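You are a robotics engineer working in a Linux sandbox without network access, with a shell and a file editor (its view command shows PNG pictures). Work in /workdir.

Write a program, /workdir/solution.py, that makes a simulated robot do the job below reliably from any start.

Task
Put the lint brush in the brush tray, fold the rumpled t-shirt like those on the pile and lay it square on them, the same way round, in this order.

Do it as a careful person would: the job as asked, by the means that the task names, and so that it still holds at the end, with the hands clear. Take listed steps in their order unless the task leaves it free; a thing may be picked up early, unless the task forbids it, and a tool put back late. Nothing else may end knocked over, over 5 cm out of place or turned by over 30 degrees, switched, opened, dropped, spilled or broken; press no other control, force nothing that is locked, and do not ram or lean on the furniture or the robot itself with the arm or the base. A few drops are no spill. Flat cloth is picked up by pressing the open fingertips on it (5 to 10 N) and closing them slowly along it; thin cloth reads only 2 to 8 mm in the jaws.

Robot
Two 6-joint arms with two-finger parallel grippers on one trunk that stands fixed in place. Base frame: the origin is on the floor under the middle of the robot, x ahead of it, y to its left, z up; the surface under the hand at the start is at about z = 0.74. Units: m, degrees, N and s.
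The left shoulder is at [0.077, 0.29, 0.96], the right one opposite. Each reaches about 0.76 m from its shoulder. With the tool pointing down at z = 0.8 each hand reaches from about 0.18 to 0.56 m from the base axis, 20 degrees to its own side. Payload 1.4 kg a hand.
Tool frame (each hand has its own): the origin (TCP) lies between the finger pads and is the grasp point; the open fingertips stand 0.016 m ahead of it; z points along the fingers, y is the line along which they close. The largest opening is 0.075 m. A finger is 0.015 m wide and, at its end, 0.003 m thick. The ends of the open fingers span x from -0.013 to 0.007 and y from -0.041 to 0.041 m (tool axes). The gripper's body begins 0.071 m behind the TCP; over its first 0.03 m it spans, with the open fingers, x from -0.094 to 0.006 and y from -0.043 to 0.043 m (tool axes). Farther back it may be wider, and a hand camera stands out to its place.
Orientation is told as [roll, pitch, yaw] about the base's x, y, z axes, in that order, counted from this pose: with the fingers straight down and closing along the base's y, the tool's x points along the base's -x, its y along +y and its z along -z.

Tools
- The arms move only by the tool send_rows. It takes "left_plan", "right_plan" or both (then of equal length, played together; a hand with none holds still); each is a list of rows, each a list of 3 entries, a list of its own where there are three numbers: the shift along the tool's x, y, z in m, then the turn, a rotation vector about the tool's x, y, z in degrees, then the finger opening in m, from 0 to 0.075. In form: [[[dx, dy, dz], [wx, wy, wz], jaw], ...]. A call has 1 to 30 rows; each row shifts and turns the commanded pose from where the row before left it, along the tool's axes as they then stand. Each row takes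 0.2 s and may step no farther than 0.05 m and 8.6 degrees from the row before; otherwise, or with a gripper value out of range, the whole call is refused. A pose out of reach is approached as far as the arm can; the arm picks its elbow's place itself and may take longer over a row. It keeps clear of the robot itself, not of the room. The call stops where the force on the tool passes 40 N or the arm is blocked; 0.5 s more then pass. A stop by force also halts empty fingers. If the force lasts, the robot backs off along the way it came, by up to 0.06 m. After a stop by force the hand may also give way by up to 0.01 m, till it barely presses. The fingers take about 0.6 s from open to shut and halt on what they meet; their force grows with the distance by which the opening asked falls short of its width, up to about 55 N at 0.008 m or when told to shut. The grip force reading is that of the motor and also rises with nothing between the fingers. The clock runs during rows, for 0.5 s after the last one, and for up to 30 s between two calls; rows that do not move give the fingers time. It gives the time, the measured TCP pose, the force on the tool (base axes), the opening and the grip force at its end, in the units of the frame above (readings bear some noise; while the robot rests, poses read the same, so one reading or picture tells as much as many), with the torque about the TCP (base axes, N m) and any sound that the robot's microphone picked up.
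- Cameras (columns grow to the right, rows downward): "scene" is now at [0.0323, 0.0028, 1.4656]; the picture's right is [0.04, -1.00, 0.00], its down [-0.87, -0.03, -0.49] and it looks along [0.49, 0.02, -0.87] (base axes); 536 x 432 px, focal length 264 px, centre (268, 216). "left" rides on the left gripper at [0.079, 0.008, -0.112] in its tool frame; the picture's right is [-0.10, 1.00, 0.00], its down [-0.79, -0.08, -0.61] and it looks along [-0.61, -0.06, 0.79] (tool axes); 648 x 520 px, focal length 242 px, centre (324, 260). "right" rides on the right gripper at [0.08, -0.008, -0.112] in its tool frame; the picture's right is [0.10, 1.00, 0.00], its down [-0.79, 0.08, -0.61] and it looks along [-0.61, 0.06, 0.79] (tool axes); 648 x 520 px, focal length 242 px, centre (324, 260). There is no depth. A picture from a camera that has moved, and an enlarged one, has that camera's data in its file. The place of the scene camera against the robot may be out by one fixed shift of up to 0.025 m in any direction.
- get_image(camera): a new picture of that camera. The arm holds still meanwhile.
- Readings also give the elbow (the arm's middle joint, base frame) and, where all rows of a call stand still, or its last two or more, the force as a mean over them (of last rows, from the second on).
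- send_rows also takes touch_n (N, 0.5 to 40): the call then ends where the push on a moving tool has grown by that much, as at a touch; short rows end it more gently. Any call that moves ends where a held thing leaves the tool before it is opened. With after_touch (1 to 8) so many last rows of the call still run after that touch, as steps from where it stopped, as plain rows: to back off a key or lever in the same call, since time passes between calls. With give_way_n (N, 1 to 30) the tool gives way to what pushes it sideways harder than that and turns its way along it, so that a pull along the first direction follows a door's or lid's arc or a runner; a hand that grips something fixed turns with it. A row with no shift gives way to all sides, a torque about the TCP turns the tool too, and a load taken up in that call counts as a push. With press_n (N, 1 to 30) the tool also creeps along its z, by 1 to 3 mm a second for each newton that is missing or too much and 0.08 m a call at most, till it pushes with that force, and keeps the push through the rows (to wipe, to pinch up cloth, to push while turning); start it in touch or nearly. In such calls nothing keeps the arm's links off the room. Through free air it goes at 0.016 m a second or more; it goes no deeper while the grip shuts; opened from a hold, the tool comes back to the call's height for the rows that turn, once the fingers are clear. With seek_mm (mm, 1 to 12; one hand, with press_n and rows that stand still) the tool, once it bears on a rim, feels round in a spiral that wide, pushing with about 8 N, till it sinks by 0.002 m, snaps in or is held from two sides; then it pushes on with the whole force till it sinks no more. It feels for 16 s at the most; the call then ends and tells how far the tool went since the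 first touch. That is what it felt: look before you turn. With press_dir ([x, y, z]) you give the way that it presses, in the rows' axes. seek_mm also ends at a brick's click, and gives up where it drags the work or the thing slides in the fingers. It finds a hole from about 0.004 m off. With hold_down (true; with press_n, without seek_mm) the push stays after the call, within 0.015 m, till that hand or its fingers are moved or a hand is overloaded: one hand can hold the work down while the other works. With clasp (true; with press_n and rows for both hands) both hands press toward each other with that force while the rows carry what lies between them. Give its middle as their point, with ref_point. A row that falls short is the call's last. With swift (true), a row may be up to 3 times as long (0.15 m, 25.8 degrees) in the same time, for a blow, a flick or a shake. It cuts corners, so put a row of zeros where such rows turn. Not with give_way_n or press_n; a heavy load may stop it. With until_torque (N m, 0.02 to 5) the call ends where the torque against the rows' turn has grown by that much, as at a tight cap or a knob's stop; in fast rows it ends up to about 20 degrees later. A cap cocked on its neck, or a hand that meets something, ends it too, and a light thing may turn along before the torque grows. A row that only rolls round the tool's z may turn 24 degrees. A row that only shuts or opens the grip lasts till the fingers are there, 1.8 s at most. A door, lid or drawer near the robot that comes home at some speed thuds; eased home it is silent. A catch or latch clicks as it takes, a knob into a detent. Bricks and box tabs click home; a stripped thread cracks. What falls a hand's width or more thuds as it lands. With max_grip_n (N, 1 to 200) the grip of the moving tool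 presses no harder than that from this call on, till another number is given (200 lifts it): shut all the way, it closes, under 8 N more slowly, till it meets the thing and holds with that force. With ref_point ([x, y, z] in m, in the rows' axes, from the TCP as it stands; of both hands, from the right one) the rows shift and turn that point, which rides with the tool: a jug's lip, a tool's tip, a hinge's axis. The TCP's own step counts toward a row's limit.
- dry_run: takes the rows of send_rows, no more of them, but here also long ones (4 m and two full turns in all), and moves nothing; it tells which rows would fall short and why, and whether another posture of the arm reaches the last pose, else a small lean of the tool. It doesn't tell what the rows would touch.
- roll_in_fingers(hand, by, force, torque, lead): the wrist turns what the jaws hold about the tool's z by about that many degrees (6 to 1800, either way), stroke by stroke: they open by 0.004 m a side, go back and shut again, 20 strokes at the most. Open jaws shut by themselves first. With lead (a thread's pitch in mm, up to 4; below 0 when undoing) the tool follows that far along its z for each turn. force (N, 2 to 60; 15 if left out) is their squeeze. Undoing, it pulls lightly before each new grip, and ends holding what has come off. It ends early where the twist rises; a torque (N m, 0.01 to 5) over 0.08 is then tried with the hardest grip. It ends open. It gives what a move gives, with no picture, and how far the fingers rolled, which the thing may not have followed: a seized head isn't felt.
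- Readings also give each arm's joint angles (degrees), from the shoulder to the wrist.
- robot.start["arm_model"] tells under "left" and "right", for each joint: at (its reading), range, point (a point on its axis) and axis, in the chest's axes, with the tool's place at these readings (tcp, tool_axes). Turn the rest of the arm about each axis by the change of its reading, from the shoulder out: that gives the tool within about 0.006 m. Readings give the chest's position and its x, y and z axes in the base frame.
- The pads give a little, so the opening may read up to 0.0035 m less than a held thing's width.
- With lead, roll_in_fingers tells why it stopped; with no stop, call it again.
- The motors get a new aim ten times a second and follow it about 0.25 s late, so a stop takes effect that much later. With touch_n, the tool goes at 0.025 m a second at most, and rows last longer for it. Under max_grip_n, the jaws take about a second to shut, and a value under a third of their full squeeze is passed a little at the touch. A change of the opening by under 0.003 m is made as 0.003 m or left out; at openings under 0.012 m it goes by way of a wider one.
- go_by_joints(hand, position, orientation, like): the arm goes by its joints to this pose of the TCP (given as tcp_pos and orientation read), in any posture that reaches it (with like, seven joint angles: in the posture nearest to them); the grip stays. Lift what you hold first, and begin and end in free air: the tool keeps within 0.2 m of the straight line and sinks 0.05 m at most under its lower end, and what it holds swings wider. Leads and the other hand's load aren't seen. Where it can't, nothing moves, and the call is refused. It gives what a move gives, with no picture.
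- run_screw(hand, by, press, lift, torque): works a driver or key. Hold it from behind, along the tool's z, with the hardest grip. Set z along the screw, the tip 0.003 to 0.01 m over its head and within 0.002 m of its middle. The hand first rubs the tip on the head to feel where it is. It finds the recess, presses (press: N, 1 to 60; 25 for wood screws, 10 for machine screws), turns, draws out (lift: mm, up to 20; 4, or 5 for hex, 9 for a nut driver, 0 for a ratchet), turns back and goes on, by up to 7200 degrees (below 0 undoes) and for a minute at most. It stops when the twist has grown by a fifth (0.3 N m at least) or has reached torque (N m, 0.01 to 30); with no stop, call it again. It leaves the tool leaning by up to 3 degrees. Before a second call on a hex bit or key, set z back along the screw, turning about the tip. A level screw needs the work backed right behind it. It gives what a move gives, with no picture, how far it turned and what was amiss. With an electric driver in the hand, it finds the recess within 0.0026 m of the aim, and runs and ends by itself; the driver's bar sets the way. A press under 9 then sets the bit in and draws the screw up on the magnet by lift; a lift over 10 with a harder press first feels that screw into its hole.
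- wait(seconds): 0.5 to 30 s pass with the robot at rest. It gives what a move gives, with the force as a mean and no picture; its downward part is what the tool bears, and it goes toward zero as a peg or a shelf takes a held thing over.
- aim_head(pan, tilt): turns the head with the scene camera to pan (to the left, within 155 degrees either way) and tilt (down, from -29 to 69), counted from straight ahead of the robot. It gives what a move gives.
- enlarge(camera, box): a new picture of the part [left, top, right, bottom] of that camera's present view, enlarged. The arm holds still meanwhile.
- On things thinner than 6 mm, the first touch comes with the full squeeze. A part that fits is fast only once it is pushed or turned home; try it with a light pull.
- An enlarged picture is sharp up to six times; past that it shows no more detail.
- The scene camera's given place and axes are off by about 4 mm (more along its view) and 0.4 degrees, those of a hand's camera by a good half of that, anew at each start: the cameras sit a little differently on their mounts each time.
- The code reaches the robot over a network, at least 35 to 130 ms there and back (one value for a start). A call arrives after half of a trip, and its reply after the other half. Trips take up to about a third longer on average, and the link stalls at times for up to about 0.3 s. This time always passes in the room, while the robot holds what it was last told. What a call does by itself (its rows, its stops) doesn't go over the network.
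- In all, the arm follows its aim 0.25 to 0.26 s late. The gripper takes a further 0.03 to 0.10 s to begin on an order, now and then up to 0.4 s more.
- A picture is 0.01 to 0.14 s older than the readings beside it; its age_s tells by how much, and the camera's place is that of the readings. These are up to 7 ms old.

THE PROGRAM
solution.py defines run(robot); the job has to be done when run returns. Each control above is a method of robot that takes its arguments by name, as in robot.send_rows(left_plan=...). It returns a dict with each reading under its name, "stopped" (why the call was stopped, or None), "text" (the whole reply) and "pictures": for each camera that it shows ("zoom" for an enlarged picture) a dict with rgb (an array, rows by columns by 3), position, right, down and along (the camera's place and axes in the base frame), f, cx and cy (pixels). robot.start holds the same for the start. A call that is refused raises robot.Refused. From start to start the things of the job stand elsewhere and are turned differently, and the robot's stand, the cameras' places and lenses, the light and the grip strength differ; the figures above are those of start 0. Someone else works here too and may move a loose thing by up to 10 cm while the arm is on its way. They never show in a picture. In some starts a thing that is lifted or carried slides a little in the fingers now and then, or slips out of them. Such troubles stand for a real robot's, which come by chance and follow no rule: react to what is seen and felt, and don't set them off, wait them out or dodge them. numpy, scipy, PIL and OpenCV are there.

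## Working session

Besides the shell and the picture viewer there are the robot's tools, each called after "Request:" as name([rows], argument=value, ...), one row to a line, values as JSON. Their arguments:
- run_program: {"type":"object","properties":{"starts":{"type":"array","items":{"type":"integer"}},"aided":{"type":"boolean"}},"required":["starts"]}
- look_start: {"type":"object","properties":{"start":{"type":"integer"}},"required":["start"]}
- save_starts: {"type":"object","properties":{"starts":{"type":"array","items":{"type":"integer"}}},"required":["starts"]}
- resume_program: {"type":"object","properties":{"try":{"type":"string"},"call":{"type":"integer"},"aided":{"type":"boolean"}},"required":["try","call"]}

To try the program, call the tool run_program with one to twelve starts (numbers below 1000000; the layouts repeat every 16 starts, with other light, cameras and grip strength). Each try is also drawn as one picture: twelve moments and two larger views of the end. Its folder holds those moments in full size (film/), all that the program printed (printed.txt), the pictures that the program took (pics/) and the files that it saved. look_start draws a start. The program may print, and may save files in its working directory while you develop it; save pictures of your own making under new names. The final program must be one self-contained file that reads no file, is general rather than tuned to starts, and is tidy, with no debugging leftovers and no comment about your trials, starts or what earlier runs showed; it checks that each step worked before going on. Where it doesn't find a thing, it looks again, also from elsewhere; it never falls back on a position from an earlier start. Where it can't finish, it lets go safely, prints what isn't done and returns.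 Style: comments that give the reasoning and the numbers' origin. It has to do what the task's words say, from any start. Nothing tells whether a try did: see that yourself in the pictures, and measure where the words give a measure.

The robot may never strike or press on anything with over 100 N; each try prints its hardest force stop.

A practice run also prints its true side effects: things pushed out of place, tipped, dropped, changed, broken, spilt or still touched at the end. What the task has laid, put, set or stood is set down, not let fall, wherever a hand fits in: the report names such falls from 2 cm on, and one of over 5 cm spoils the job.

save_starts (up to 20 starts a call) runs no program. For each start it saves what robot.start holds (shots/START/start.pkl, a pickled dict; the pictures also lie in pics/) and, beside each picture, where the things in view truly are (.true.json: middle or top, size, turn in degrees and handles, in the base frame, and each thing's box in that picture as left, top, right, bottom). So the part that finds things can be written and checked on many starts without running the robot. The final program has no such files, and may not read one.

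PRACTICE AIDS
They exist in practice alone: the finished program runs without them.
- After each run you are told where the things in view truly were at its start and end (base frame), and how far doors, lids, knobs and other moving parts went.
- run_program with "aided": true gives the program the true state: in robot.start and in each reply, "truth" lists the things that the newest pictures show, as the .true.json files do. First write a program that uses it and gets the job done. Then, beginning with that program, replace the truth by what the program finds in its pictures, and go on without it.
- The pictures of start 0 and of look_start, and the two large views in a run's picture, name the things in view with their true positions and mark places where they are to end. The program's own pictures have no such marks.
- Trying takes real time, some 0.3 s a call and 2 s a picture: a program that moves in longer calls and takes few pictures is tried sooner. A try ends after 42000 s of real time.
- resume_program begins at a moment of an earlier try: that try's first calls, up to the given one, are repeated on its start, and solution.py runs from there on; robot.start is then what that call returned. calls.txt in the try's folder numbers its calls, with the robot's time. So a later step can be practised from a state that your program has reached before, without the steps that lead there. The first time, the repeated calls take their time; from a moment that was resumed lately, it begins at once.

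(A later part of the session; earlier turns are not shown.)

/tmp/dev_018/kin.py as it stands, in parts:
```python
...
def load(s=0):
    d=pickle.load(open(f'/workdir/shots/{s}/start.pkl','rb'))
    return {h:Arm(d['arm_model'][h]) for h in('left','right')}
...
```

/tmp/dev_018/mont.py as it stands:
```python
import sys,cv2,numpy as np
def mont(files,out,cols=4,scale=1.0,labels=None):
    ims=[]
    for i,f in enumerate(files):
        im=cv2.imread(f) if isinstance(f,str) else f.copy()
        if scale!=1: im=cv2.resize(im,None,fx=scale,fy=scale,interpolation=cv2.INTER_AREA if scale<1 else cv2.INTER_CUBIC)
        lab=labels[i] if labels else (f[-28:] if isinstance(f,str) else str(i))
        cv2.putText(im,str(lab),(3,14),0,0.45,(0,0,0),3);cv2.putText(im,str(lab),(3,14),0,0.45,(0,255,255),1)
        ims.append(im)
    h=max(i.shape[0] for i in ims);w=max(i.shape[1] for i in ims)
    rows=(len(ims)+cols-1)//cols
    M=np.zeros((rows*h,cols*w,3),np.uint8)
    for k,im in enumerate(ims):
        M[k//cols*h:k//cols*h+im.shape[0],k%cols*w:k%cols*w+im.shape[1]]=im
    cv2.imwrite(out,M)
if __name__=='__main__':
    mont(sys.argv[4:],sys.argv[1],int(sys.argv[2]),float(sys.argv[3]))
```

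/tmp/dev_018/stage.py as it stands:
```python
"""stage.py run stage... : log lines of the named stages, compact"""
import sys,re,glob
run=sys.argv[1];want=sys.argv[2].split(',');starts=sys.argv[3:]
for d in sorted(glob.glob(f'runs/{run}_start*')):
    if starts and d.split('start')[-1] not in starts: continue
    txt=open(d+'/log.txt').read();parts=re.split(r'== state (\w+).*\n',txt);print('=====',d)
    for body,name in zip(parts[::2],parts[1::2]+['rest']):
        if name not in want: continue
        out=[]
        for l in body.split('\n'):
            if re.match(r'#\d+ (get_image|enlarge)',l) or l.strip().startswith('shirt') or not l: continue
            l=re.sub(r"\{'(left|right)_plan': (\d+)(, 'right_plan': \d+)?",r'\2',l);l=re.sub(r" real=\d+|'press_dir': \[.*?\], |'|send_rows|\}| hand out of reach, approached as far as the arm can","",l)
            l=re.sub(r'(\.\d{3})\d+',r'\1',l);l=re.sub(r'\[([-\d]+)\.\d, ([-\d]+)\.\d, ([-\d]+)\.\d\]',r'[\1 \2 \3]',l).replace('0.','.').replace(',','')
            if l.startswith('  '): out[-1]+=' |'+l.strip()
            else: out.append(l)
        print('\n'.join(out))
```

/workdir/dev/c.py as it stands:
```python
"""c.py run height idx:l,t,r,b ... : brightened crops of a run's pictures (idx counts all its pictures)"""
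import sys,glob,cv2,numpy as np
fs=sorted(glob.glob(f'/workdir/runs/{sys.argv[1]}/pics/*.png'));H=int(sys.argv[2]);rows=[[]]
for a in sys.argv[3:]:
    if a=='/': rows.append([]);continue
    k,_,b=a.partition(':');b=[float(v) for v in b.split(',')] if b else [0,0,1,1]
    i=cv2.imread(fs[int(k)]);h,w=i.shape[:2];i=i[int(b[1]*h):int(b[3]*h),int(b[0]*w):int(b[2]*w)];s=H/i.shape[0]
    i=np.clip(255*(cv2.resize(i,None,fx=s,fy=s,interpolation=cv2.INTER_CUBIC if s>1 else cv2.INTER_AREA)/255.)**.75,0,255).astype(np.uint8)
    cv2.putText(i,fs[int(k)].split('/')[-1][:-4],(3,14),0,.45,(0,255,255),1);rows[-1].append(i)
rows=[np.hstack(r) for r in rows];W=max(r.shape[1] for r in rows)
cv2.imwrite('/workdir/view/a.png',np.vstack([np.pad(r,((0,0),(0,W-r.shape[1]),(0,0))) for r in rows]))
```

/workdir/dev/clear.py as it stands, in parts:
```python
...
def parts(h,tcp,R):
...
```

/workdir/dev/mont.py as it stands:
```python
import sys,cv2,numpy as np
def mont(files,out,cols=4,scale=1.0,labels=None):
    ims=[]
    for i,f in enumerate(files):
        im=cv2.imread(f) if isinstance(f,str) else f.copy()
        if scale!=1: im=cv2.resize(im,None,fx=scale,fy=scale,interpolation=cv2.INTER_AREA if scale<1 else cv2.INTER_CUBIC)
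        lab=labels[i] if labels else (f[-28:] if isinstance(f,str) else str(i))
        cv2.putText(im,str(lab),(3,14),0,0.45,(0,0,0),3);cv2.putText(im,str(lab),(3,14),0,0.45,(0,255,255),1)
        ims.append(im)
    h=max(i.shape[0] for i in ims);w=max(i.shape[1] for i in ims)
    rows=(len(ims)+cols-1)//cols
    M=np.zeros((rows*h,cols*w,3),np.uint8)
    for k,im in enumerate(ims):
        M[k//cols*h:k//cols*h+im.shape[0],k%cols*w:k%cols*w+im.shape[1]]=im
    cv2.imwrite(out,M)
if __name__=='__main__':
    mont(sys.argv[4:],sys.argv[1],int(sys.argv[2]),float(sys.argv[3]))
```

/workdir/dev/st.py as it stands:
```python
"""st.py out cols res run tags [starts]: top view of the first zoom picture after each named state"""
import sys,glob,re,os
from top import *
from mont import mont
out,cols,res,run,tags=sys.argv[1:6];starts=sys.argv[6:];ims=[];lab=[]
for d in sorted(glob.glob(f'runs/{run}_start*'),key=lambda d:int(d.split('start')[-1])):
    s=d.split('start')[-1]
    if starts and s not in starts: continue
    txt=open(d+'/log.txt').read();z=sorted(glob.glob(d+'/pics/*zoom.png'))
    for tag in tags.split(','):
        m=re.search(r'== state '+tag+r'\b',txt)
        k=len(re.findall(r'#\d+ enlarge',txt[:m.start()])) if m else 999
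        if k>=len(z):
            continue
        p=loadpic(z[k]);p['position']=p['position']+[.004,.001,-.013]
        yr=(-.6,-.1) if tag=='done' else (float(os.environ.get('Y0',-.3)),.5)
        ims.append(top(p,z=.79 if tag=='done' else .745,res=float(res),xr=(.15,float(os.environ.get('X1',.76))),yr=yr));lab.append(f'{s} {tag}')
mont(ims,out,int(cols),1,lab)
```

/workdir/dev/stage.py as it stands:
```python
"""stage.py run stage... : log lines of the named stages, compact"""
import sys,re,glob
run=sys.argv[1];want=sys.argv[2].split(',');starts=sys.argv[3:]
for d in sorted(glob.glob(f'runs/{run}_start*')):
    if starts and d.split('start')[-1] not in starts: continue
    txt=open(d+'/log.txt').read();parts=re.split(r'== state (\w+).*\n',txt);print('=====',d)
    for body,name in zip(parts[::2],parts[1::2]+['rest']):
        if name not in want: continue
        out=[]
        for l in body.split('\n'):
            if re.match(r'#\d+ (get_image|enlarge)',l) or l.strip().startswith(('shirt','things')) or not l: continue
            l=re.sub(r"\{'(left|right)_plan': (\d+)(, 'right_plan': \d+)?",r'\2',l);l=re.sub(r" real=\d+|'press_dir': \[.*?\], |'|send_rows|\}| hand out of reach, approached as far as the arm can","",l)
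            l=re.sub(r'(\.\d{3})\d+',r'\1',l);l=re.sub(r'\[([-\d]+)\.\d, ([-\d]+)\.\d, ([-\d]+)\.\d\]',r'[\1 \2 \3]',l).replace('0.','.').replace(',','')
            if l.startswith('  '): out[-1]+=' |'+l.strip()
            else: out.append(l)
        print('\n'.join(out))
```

View /workdir/view/a.png

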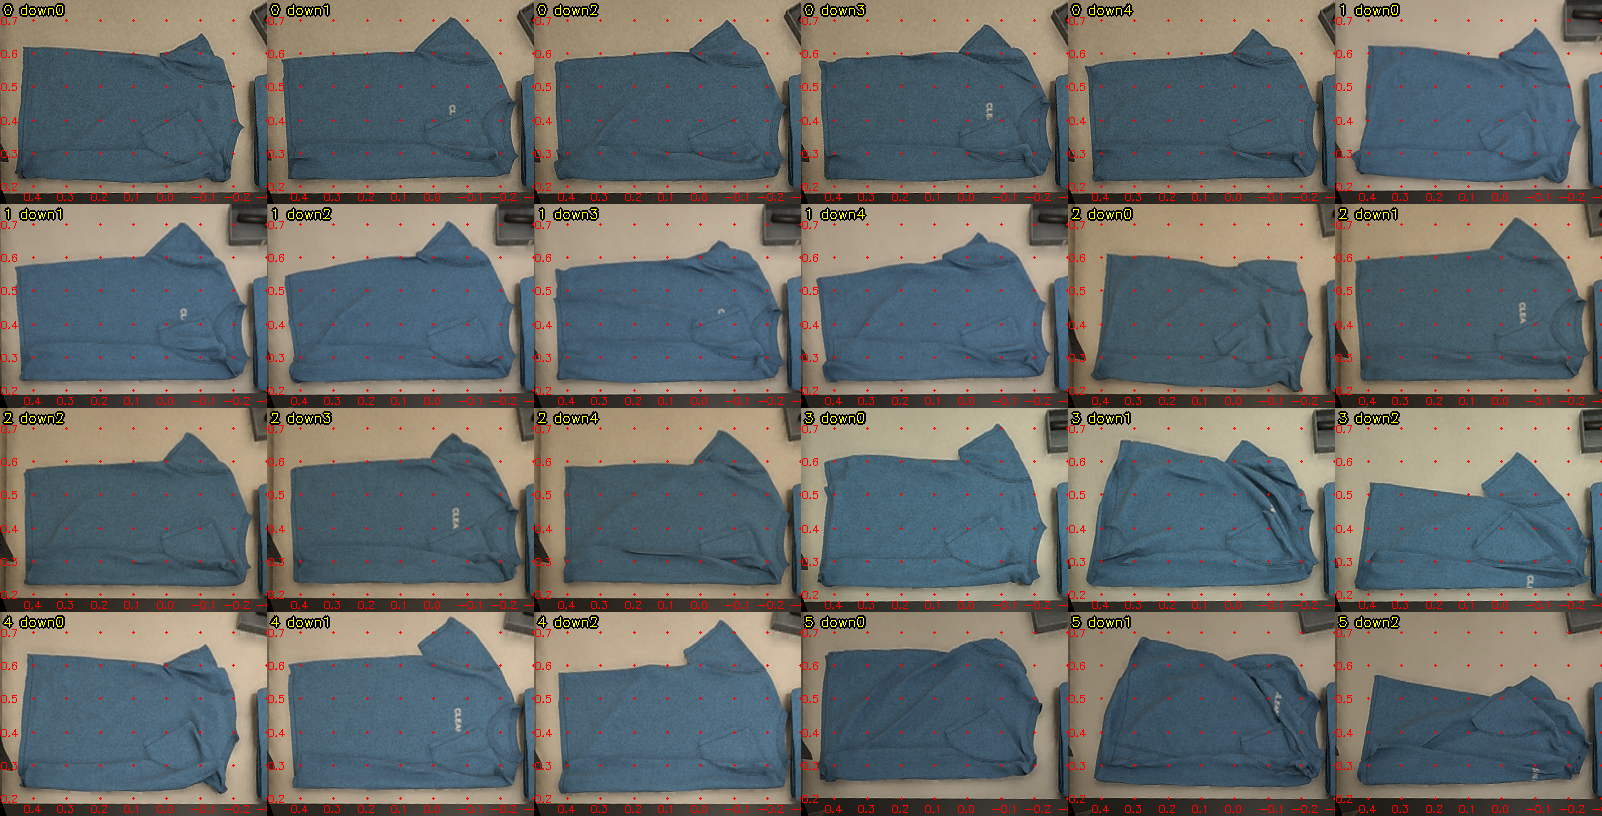

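```bash
cd /workdir; X1=.6 python3 dev/st.py view/b.png 3 .0017 047 strip,pleat,packet 0 1 2 4; cd dev; python3 fin.py 4 .0011 '047_start[0124]'
```

```text
(no output)
```

View /workdir/view/b.png

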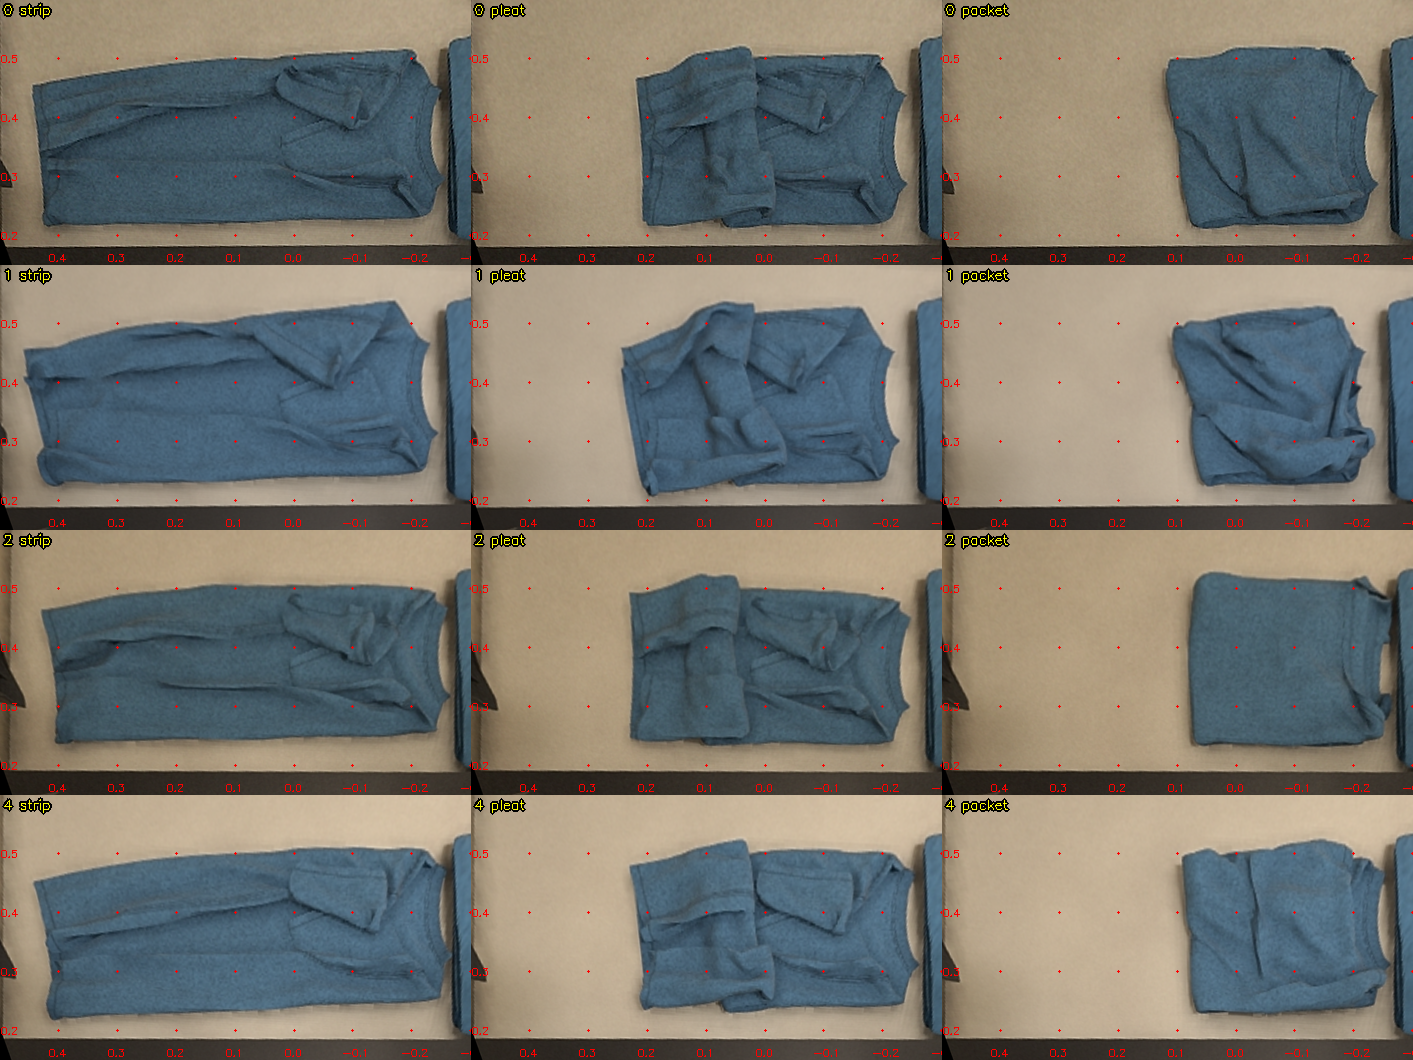

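View /workdir/view/a.png

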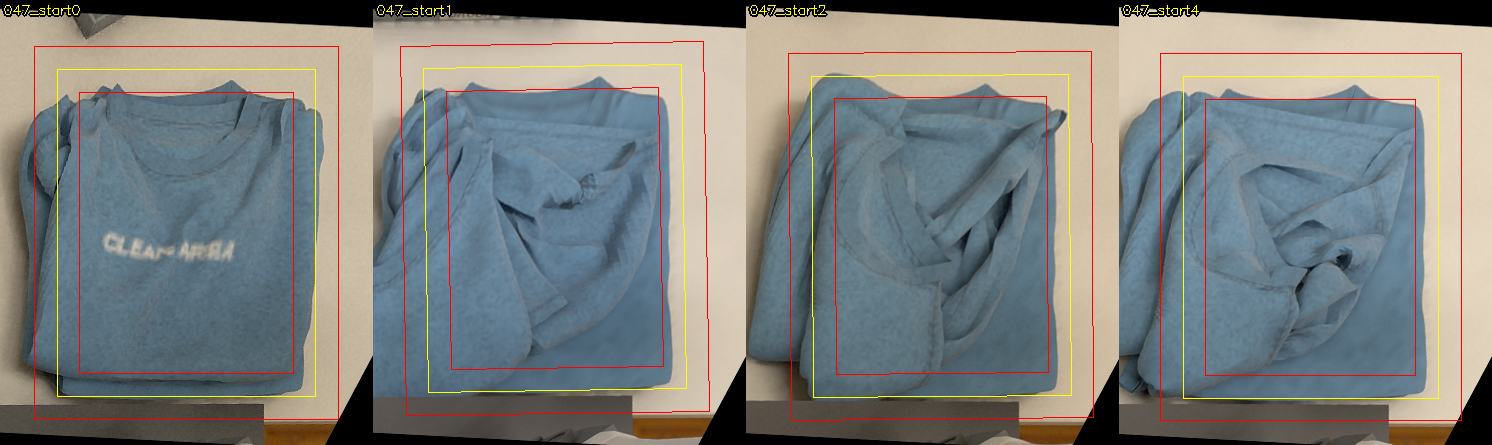

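```bash
cd /workdir; for s in 0 2 4; do ls runs/047_start$s/pics/*.png | tail -9 | xargs -n1 basename | tr '\n' ' '; echo; done; python3 dev/stage.py 047 done 2 4 | cut -c1-210 | grep -vE "^#[0-9]+ [12] t"; python3 - <<'E'
import subprocess,cv2,numpy as np
rows=[]
for s in (0,1,2,4):
    subprocess.run(f'python3 dev/c.py 047_start{s} 260 -7 -6:.3,.05,.9,.7 -5:.25,.05,.9,.7 -4:.4,0,1,.7 -3:.4,.15,1,.8',shell=True);rows.append(cv2.imread('view/a.png'))
W=max(r.shape[1] for r in rows);cv2.imwrite('view/a.png',np.vstack([np.pad(r,((0,0),(0,W-r.shape[1]),(0,0))) for r in rows]))
E
```

```text
223_zoom.png 225_left.png 234_right.png 241_scene.png 243_scene.png 245_scene.png 247_scene.png 251_zoom.png 252_zoom.png 
226_zoom.png 228_left.png 239_right.png 246_scene.png 248_scene.png 250_scene.png 252_scene.png 256_zoom.png 257_zoom.png 
164_zoom.png 166_left.png 177_right.png 185_scene.png 187_scene.png 189_scene.png 191_scene.png 195_zoom.png 196_zoom.png 
===== runs/047_start2
packet 1.6 size .349 .296 (array([ .235 -.196]) array([ .508 -.188])) [ .381 -.237]
#194  16 t=38.3 |l [.258 -.176 .816] [8 -10 -89] F [-3 14 -0] w .063 g .0
sight left [ .265 -.196] [-.02   .008] .006
#196  2 t=381.4 |l [.241 -.185 .787] [8 -11 -89] F [2 -6 0] w .063 g .0
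#197  1 t=382.3 |l [.240 -.179 .776] [8 -10 -89] F [-3 10 0] w .063 g .4
#198  1 t=383.1 |l [.239 -.18 .777] [8 -10 -89] F [-3 13 0] w .063 g .0
#199  2 t=384.1 |l [.241 -.183 .769] [8 -10 -89] F [1 -3 7] w .063 g .0
#200  16 press_n: 8 max_grip_n: 35 t=394.2 |l [.266 -.190 .769] [12 -12 -90] F [-2 4 10] w .008 g 31.5
#201  2 t=395.7 |l [.255 -.176 .787] [9 -8 -90] F [-2 8 -2] w .007 g 42.9
#202  5 t=397.3 |l [.263 -.170 .789] [-13 -45 -79] F [3 -5 -1] w .007 g 42.1
#203  27 t=403.4 |r [.496 -.189 .826] [9 -23 90] F [-5 -1 1] w .067 g .0
sight right [ .491 -.19 ] [-.018  .004] .009
#205  2 t=404.5 |r [.488 -.198 .782] [10 -23 90] F [0 -0 3] w .067 g .0
#206  1 t=405.4 |r [.489 -.201 .780] [10 -23 90] F [-0 0 1] w .067 g .1
#207  2 t=406.4 |r [.491 -.201 .761] [10 -23 90] F [0 0 3] w .067 g .0
#208  16 press_n: 8 max_grip_n: 35 t=417.0 |r [.480 -.200 .758] [11 -24 89] F [-3 -0 11] w .003 g 37.5
#209  2 t=418.1 |r [.473 -.203 .787] [12 -23 89] F [-1 0 -3] w .002 g 36.8
spots {left: array([ .254 -.187 ]) right: array([ .480 -.185]) {left: array([ .269 -.194   .754]) right: array([ .477  -.193  .744])
carry .216 .273 .076 [ .200 -.394] [ .458 -.392]
#210  11 t=42.9 |l [.265 -.021 1.045] [-18 -76 -69] F [-0 -3 -2] w .007 g 41.5 |r [.466 -.076 1.051] [-28 -20 69] F [1 0 -1] w .002 g 36.8
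#212  24 t=426.4 |l [.391 .105 1.069] [-31 -72 -56] F [4 2 1] w .007 g 41.4 |r [.388 -.142 1.070] [15 60 -83] F [7 -2 1] w .002 g 36.6
#214  19 t=431.0 |l [.199 -.270 1.099] [-68 -34 -13] F [-2 3 -2] w .007 g 39.8 |r [.196 -.491 1.102] [21 17 -154] F [1 3 -3] w .002 g 36.2
#216  19 t=435.6 |l [.446 -.278 .834] [-47 -44 -14] F [-7 6 2] w .007 g 39.9 |r [.458 -.503 .830] [-10 13 -145] F [-9 7 0] w .002 g 36.1
#218  8 t=439.3 |l [.440 -.212 .895] [-45 -42 -14] F [4 -4 -0] w .030 g .2 |r [.457 -.533 .912] [-10 13 -145] F [4 -4 -0] w .029 g .1
#219  9 t=441.8 |l [.351 -.075 .948] [-8 -19 -28] F [8 -9 3] w .030 g .0 |r [.353 -.523 .982] [0 0 -80] F [4 -4 2] w .029 g .1
#220  13 t=445.0 |l [.200 .334 1.029] [0 -16 -0] F [2 -2 3] w .075 g .1 |r [.182 -.485 1.007] [-0 -10 -50] F [3 -3 2] w .074 g .1
===== runs/047_start4
packet 3.1 size .338 .287 (array([ .237   -.201]) array([ .508 -.186])) [ .385 -.238]
#138  16 t=245.6 |l [.261 -.189 .815] [8 -12 -88] F [2 -3 0] w .063 g .0
sight left [ .267 -.2  ] [-.016  .001] .003
#140  2 t=246.7 |l [.246 -.193 .787] [8 -12 -88] F [0 -1 2] w .063 g .0
#141  1 t=247.4 |l [.245 -.189 .778] [8 -12 -88] F [2 -7 0] w .063 g .1
#142  1 t=248.4 |l [.245 -.191 .781] [8 -12 -88] F [1 -4 0] w .063 g .2
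#143  2 t=249.3 |l [.247 -.193 .764] [8 -12 -88] F [-0 2 4] w .063 g .0
#144  16 press_n: 8 max_grip_n: 35 t=258.7 |l [.265 -.199 .761] [10 -14 -88] F [-2 3 12] w .007 g 36.4
#145  2 t=259.6 |l [.257 -.183 .772] [8 -10 -88] F [-0 0 -4] w .007 g 35.9
#146  1 t=26.4 |l [.259 -.185 .807] [8 -10 -88] F [1 -6 -2] w .007 g 36.2
#147  5 t=261.9 |l [.266 -.178 .804] [-14 -44 -78] F [0 -0 -1] w .007 g 34.7
#148  27 t=267.9 |r [.499 -.195 .822] [9 -23 92] F [-7 -0 1] w .066 g .2
sight right [ .49  -.189] [.002 .003] .009
#150  2 t=268.9 |r [.502 -.197 .784] [9 -23 92] F [0 -0 2] w .066 g .1
#151  1 t=269.7 |r [.502 -.200 .782] [9 -23 92] F [0 1 1] w .066 g .1
#152  2 t=27.6 |r [.502 -.200 .763] [9 -23 92] F [0 -0 4] w .065 g .1
#153  16 press_n: 8 max_grip_n: 35 t=275.5 |r [.518 -.197 .757] [4 -24 94] F [-3 0 9] w .001 g 31.4
#154  2 t=276.6 |r [.485 -.203 .781] [12 -23 91] F [-4 0 -2] w .001 g 31.4
spots {left: array([ .259 -.199 ]) right: array([ .492 -.186]) {right: array([ .517 -.191  .742]) left: array([ .268  -.203    .746])
carry .256 .278 .06 [ .207 -.397] [ .469 -.397]
#155  13 t=279.7 |l [.261 -.024 1.047] [-20 -76 -67] F [4 -3 0] w .007 g 35.0 |r [.502 -.075 1.054] [-31 -23 71] F [8 5 4] w .001 g 31.1
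#157  25 t=285.4 |l [.390 .128 1.070] [-31 -72 -55] F [-2 -3 -2] w .007 g 35.0 |r [.388 -.160 1.073] [14 60 -84] F [4 -1 2] w .001 g 31.4
#159  18 t=289.7 |l [.209 -.246 1.101] [-66 -33 -13] F [-4 9 -6] w .007 g 33.3 |r [.201 -.514 1.109] [22 17 -155] F [1 1 -2] w .001 g 31.3
#161  19 t=294.1 |l [.462 -.255 .833] [-46 -43 -14] F [-9 9 1] w .007 g 33.0 |r [.468 -.528 .833] [-9 13 -145] F [-9 8 -0] w .001 g 31.6
#163  8 t=297.4 |l [.453 -.194 .898] [-46 -42 -13] F [5 -6 -2] w .03 g .0 |r [.464 -.558 .917] [-3 14 -143] F [6 -5 0] w .029 g .0
#164  9 t=299.8 |l [.348 -.072 .947] [-8 -18 -28] F [6 -7 0] w .03 g .0 |r [.350 -.522 .983] [0 0 -80] F [4 -5 3] w .029 g .0
#165  13 t=302.9 |l [.198 .333 1.031] [0 -15 0] F [0 -0 0] w .075 g .0 |r [.181 -.482 1.009] [-0 -10 -50] F [3 -3 3] w .074 g .1
```

View /workdir/view/a.png

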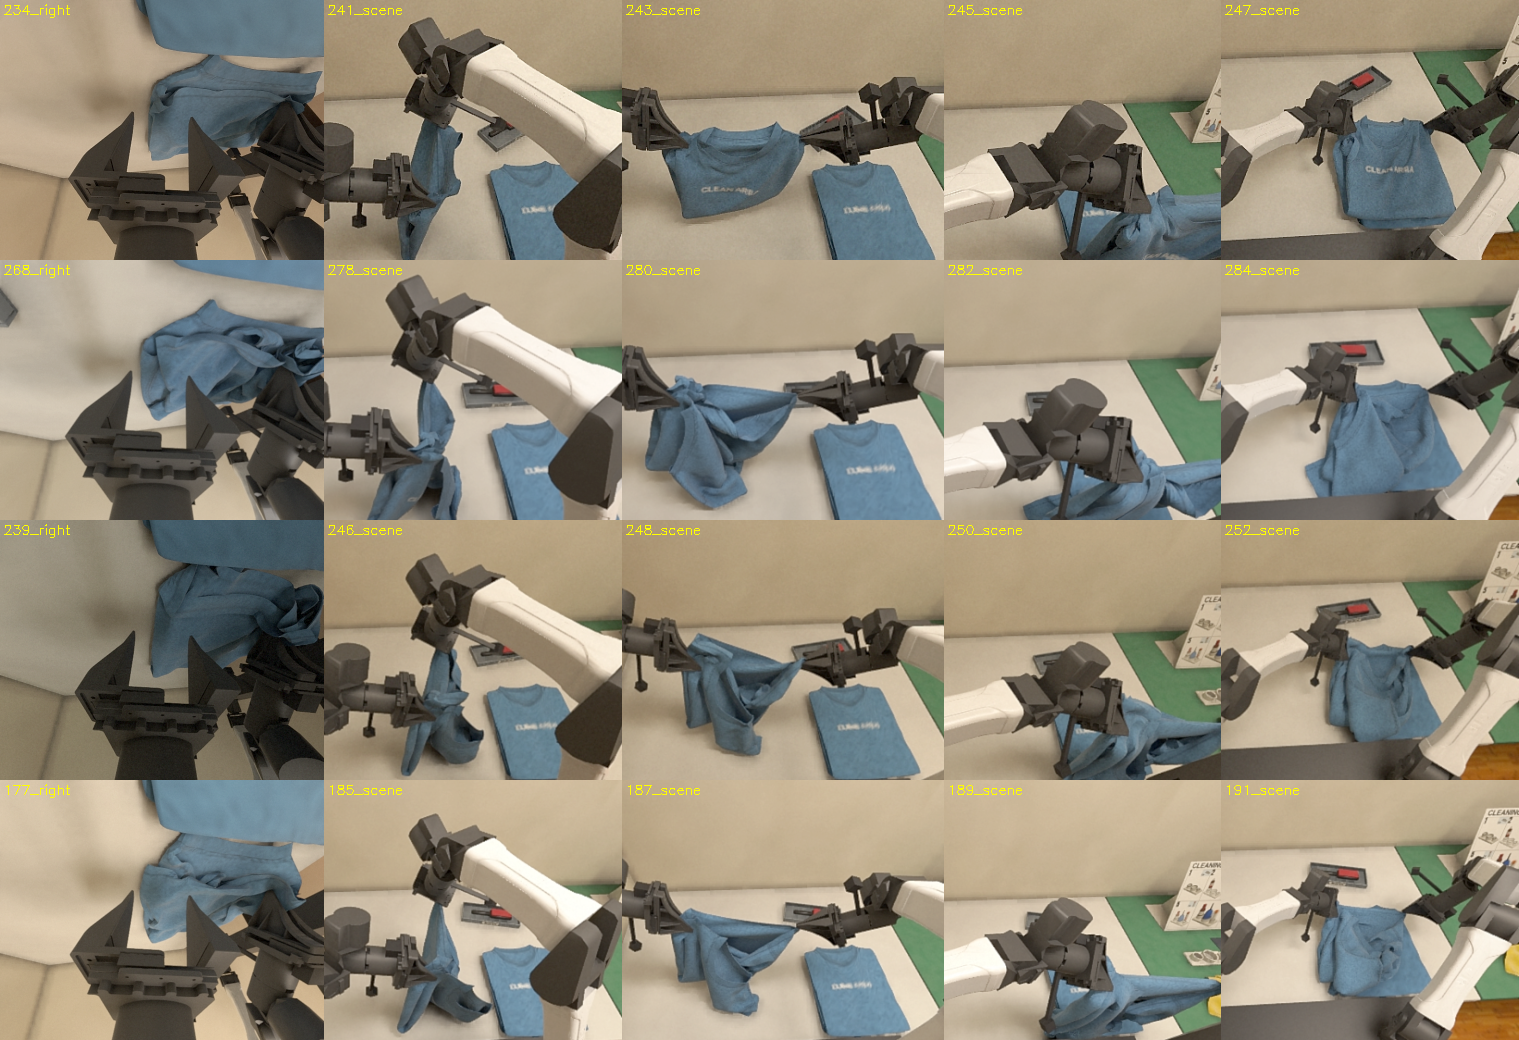

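```bash
cd /workdir; cat > /tmp/w.py <<'E'
import re,sys,glob
for d in sorted(glob.glob(f'runs/{sys.argv[1]}_start*')):
    txt=open(d+'/log.txt').read();parts=re.split(r'== state (\w+).*\n',txt);o=[]
    for body,name in zip(parts[::2],parts[1::2]+['rest']):
        if name=='brush':continue
        L=body.split('\n');w=[]
        for i,l in enumerate(L):
            if 'press_n' in l:
                j=i+1
                while L[j].startswith('     '): j+=1
                j+=1
                while j<len(L) and L[j].startswith('     '):
                    w.append(L[j].split()[0]+'%.1f'%(1000*float(re.search(r' w ([-\d.]+)',L[j]).group(1))));j+=1
        o.append(name+':'+','.join(w))
    print(d[5:],' '.join(o))
E
python3 /tmp/w.py 047; python3 /tmp/w.py 032;python3 /tmp/w.py 031; python3 dev/stage.py 047 down1 3 5 | cut -c1-200 | head -32
```

```text
047_start0 down0:r2.9,l4.8 down1:l3.5,r2.6 down2:l3.3,r2.4 down3:l3.7,r3.1 down4:l3.5,r3.1 strip:l2.0,r3.1 pleat:l2.4,r6.2 packet:l2.9,r3.5 done:l7.3,r3.1 rest:
047_start1 down0:r5.1,l5.3 down1:l3.5,r2.4 down2:l2.4,r2.9 down3:l3.3,r3.1 down4:l2.4,r2.4 strip:l3.1,r2.2 pleat:l2.2,r3.7 packet:l2.9,r5.9 done:l11.4,r0.0,r0.0,r1.3 rest:
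047_start2 down0:r5.3,l4.0 down1:l4.0,r2.3 down2:l3.4,r2.3 down3:l3.4,r2.5 down4:l2.9,r2.7 strip:l2.9,r3.4 pleat:l2.5,r3.2 packet:l2.5,r3.0 done:l7.8,r2.9 rest:
047_start3 down0:r4.5,l4.6 down1:l2.6,r2.4 down2:l3.0,r2.4 rest:l3.0,r0.0,r0.0,r0.0
047_start4 down0:r4.8,l4.8 down1:l3.0,r2.4 down2:l2.7,r3.6 strip:l1.8,r2.7 pleat:l2.4,r6.0 packet:l2.4,r5.4 done:l7.8,r1.8 rest:
047_start5 down0:r1.7,l4.6 down1:l2.5,r3.4 down2:l3.0,r2.9 rest:l3.6,r0.0,r0.0,r0.0
032_start0 down:r4.2,l4.6 up:l3.1,r2.2 strip:l3.5,r2.4 done:l2.2,r4.0 rest:
032_start1 down:r4.8,l5.3 up:l3.7,r2.2 strip:l2.4,r3.1 done:l3.3,r4.2 rest:
032_start2 down:r3.2,l4.2 up:l3.6,r3.0 strip:l3.2,r3.0 done:l3.2,r3.4 rest:
032_start3 down:r2.9,l5.4 up:l3.4,r2.2 strip:l3.5,r2.6 done:l2.2,r5.8 rest:
032_start4 down:r3.3,l4.5 up:l3.3,r2.4 strip:l3.0,r2.4 done:l2.1,r4.8 rest:
032_start5 down:r2.5,l4.9 up:l2.3,r3.2 strip:l2.3,r2.9 done:l2.5,r2.9 rest:
031_start0 down:r2.9,l4.6 up:l4.0,r2.9 flat:l3.5,r2.2 strip:l2.2,r3.1 pleat:l4.0,r3.7 packet:r4.0,l4.4 done:l5.3,r5.3 rest:
031_start1 down:r5.1,l5.1 up:l2.9,r2.2 flat:l3.5,r2.4 strip:l2.4,r2.4 pleat:l4.4,r4.2 rest:r4.4,l5.3
031_start2 down:r3.0,l3.6 up:l3.2,r2.9 flat:l3.2,r2.7 strip:l2.5,r2.9 pleat:l4.7,r3.6 packet:r3.6,l4.6,l4.7 done:l5.3,r5.3 rest:
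031_start3 rest:
031_start4 down:r2.7,l4.5 up:l3.0,r2.4 flat:l3.3,r3.3 rest:l3.0,r2.4,l3.0,r3.3
031_start5 down:r1.7,l4.7 up:l3.2,r2.5 rest:l0.0,r2.5,l3.6
===== runs/047_start3
lay False False {area: .255 skew: -4.609 wide: .377 collar: .094 sleeve: .116 rough: .014 turned: 1.193 white: .0
turn area .255 [ .404 -.234] .015 .181 .672 -3.416 [.492 .420] [ .49  -.202]
#65  17 t=117.3 |l [.487 .399 .810] [-2 -0 -17] F [-11 -2 0] w .052 g .0 |r [.490 -.205 .819] [-0 0 11] F [-11 -3 0] w .045 g .1
sight left [.492 .408] [-.003 -.013] .005
sight right [ .491 -.193] [-.006 -.   ] .014
#68  2 t=118.7 |l [.494 .399 .782] [-2 -1 -17] F [0 -0 1] w .052 g .0 |r [.489 -.190 .781] [-0 -0 11] F [0 -1 2] w .045 g .1
#69  1 t=119.6 |l [.487 .397 .773] [-2 -0 -17] F [4 1 0] w .052 g .1 |r [.481 -.192 .772] [-0 0 11] F [0 0 0] w .045 g .0
#70  1 t=12.4 |l [.487 .397 .774] [-2 -0 -17] F [1 -0 0] w .052 g .0 |r [.482 -.192 .774] [-0 0 11] F [-5 -1 0] w .045 g .1
#71  2 t=121.5 |l [.491 .398 .761] [-2 -1 -17] F [2 1 1] w .052 g .0 |r [.488 -.191 .758] [-0 -0 11] F [0 -0 2] w .045 g .0
#72  10 press_n: 6 max_grip_n: 35 t=125.8 |l [.488 .391 .757] [-3 -1 -17] F [0 -0 9] w .002 g 35.8 |r [.486 -.186 .756] [1 -0 11] F [-3 -0 8] w .002 g 35.2
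#73  2 t=126.9 |l [.478 .388 .79] [-4 0 -17] F [-0 -0 -3] w .002 g 35.1 |r [.477 -.189 .789] [0 1 11] F [-2 -0 -2] w .002 g 35.7
#74  9 t=129.4 |l [.519 .406 .945] [9 -16 -21] F [9 1 2] w .002 g 35.4 |r [.524 -.157 .943] [-10 -16 50] F [-0 0 -1] w .002 g 35.4
#75  16 t=133.2 |l [.506 .411 1.318] [75 -67 -76] F [3 -0 4] w .002 g 34.8 |r [.509 -.158 1.315] [-82 -42 86] F [-1 0 -3] w .002 g 35.1
#76  3 t=134.5 |l [.506 .410 1.317] [76 -67 -77] F [-0 -0 -4] w .002 g 35.2 |r [.509 -.178 1.318] [-83 -42 86] F [-0 1 -2] w .002 g 35.2
span .597 .008 .001
#77  3 t=135.7 |l [.506 .410 1.317] [76 -67 -77] F [-0 -0 -3] w .002 g 34.5 |r [.504 -.197 1.325] [-81 -41 85] F [-3 0 -5] w .002 g 35.4
span .617 .008 .003
#78  3 t=137.0 |l [.506 .406 1.317] [75 -67 -78] F [-3 -2 -7] w .002 g 35.6 |r [.510 -.211 1.316] [-79 -41 85] F [-0 3 -2] w .002 g 34.9
span .637 .008 .013
#79  3 t=138.2 |l [.506 .402 1.318] [75 -67 -79] F [-1 -2 -4] w .002 g 34.5 |r [.510 -.227 1.319] [-79 -41 86] F [2 4 3] w .002 g 35.0
span .657 .008 .021
#81  30 t=145.1 |l [.321 .402 .862] [-3 2 -19] F [3 -1 -0] w .002 g 34.7 |r [.329 -.214 .862] [3 0 50] F [4 2 1] w .002 g 35.0
#82  5 t=146.7 |l [.257 .405 .780] [-7 15 -20] F [-0 -1 2] w .002 g 34.9 |r [.263 -.201 .778] [13 9 51] F [-0 0 2] w .002 g 35.5
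#83  7 t=153.6 |l [.266 .418 .864] [-7 17 -21] F [0 -0 -3] w .024 g .0 |r [.267 -.212 .862] [14 12 51] F [-2 0 -1] w .025 g .0
#84  16 t=157.5 |l [.197 .330 1.032] [0 -15 0] F [2 0 3] w .074 g .0 |r [.182 -.482 1.010] [-0 -10 -49] F [3 -3 3] w .075 g .2
===== runs/047_start5
lay False False {area: .246 skew: -.085 wide: .372 collar: .126 sleeve: .029 rough: .018 turned: .913 white: .0
turn area .246 [ .482 -.22 ] .011 .171 .644 .828 [.524 .434] [ .564 -.176]
#65  22 t=105.9 |l [.513 .417 .810] [-2 -0 -13] F [-14 -4 0] w .052 g .0 |r [.557 -.174 .832] [-0 -11 15] F [-3 -2 0] w .045 g .0
sight left [.525 .423] [-.028  .002] .029
sight right [ .564 -.167] [-.028  .014] .015
```

```bash
cd /workdir; grep "shirt \[" runs/047_start0/log.txt | tail -9 | cut -c1-330; cat shots/0/pics/*scene.true.json | python3 -c "
import json,sys
for t in json.load(sys.stdin):
    if 'shirt' in t['name']: print(t)" | cut -c1-700; python3 dev/c.py 047_start0 560 -1 -9 
```

```text
      shirt [[0.278, -0.133, 0.749], [0.475, -0.139, 0.759], [0.412, -0.093, 0.757], [0.389, -0.128, 0.746]] neck [0.363, -0.223, 0.742] open 0.26 top 0.81 {}
      shirt [[0.278, -0.133, 0.749], [0.476, -0.138, 0.751], [0.412, -0.093, 0.757], [0.39, -0.128, 0.747]] neck [0.363, -0.223, 0.742] open 0.26 top 0.801 {}
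      shirt [[0.278, -0.133, 0.749], [0.476, -0.138, 0.751], [0.412, -0.093, 0.757], [0.39, -0.128, 0.747]] neck [0.363, -0.223, 0.742] open 0.26 top 0.801 {}
      shirt [[0.269, -0.019, 0.984], [0.475, -0.047, 1.005], [0.414, -0.046, 0.941], [0.39, -0.054, 0.954]] neck [0.364, -0.088, 1.046] open 0.1 top 1.072 {}
      shirt [[0.39, 0.113, 1.007], [0.391, -0.126, 1.024], [0.383, -0.058, 0.962], [0.389, -0.005, 0.907]] neck [0.416, -0.021, 1.073] open 0.08 top 1.1 {}
      shirt [[0.174, -0.269, 1.062], [0.193, -0.505, 1.074], [0.184, -0.436, 1.014], [0.184, -0.384, 0.958]] neck [0.234, -0.398, 1.098] open 0.09 top 1.13 {}
      shirt [[0.423, -0.279, 0.792], [0.441, -0.512, 0.795], [0.373, -0.445, 0.804], [0.323, -0.393, 0.784]] neck [0.507, -0.405, 0.813] open 0.26 top 0.854 {}
      shirt [[0.416, -0.276, 0.799], [0.438, -0.509, 0.794], [0.371, -0.443, 0.804], [0.323, -0.393, 0.784]] neck [0.506, -0.401, 0.781] open 0.27 top 0.831 {}
      shirt [[0.416, -0.276, 0.799], [0.438, -0.509, 0.794], [0.371, -0.443, 0.804], [0.323, -0.393, 0.784]] neck [0.506, -0.401, 0.781] open 0.27 top 0.831 {}Traceback (most recent call last):
  File "<string>", line 4, in <module>
    if 'shirt' in t['name']: print(t)
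                  ~^^^^^^^^
TypeError: string indices must be integers, not 'str'
```

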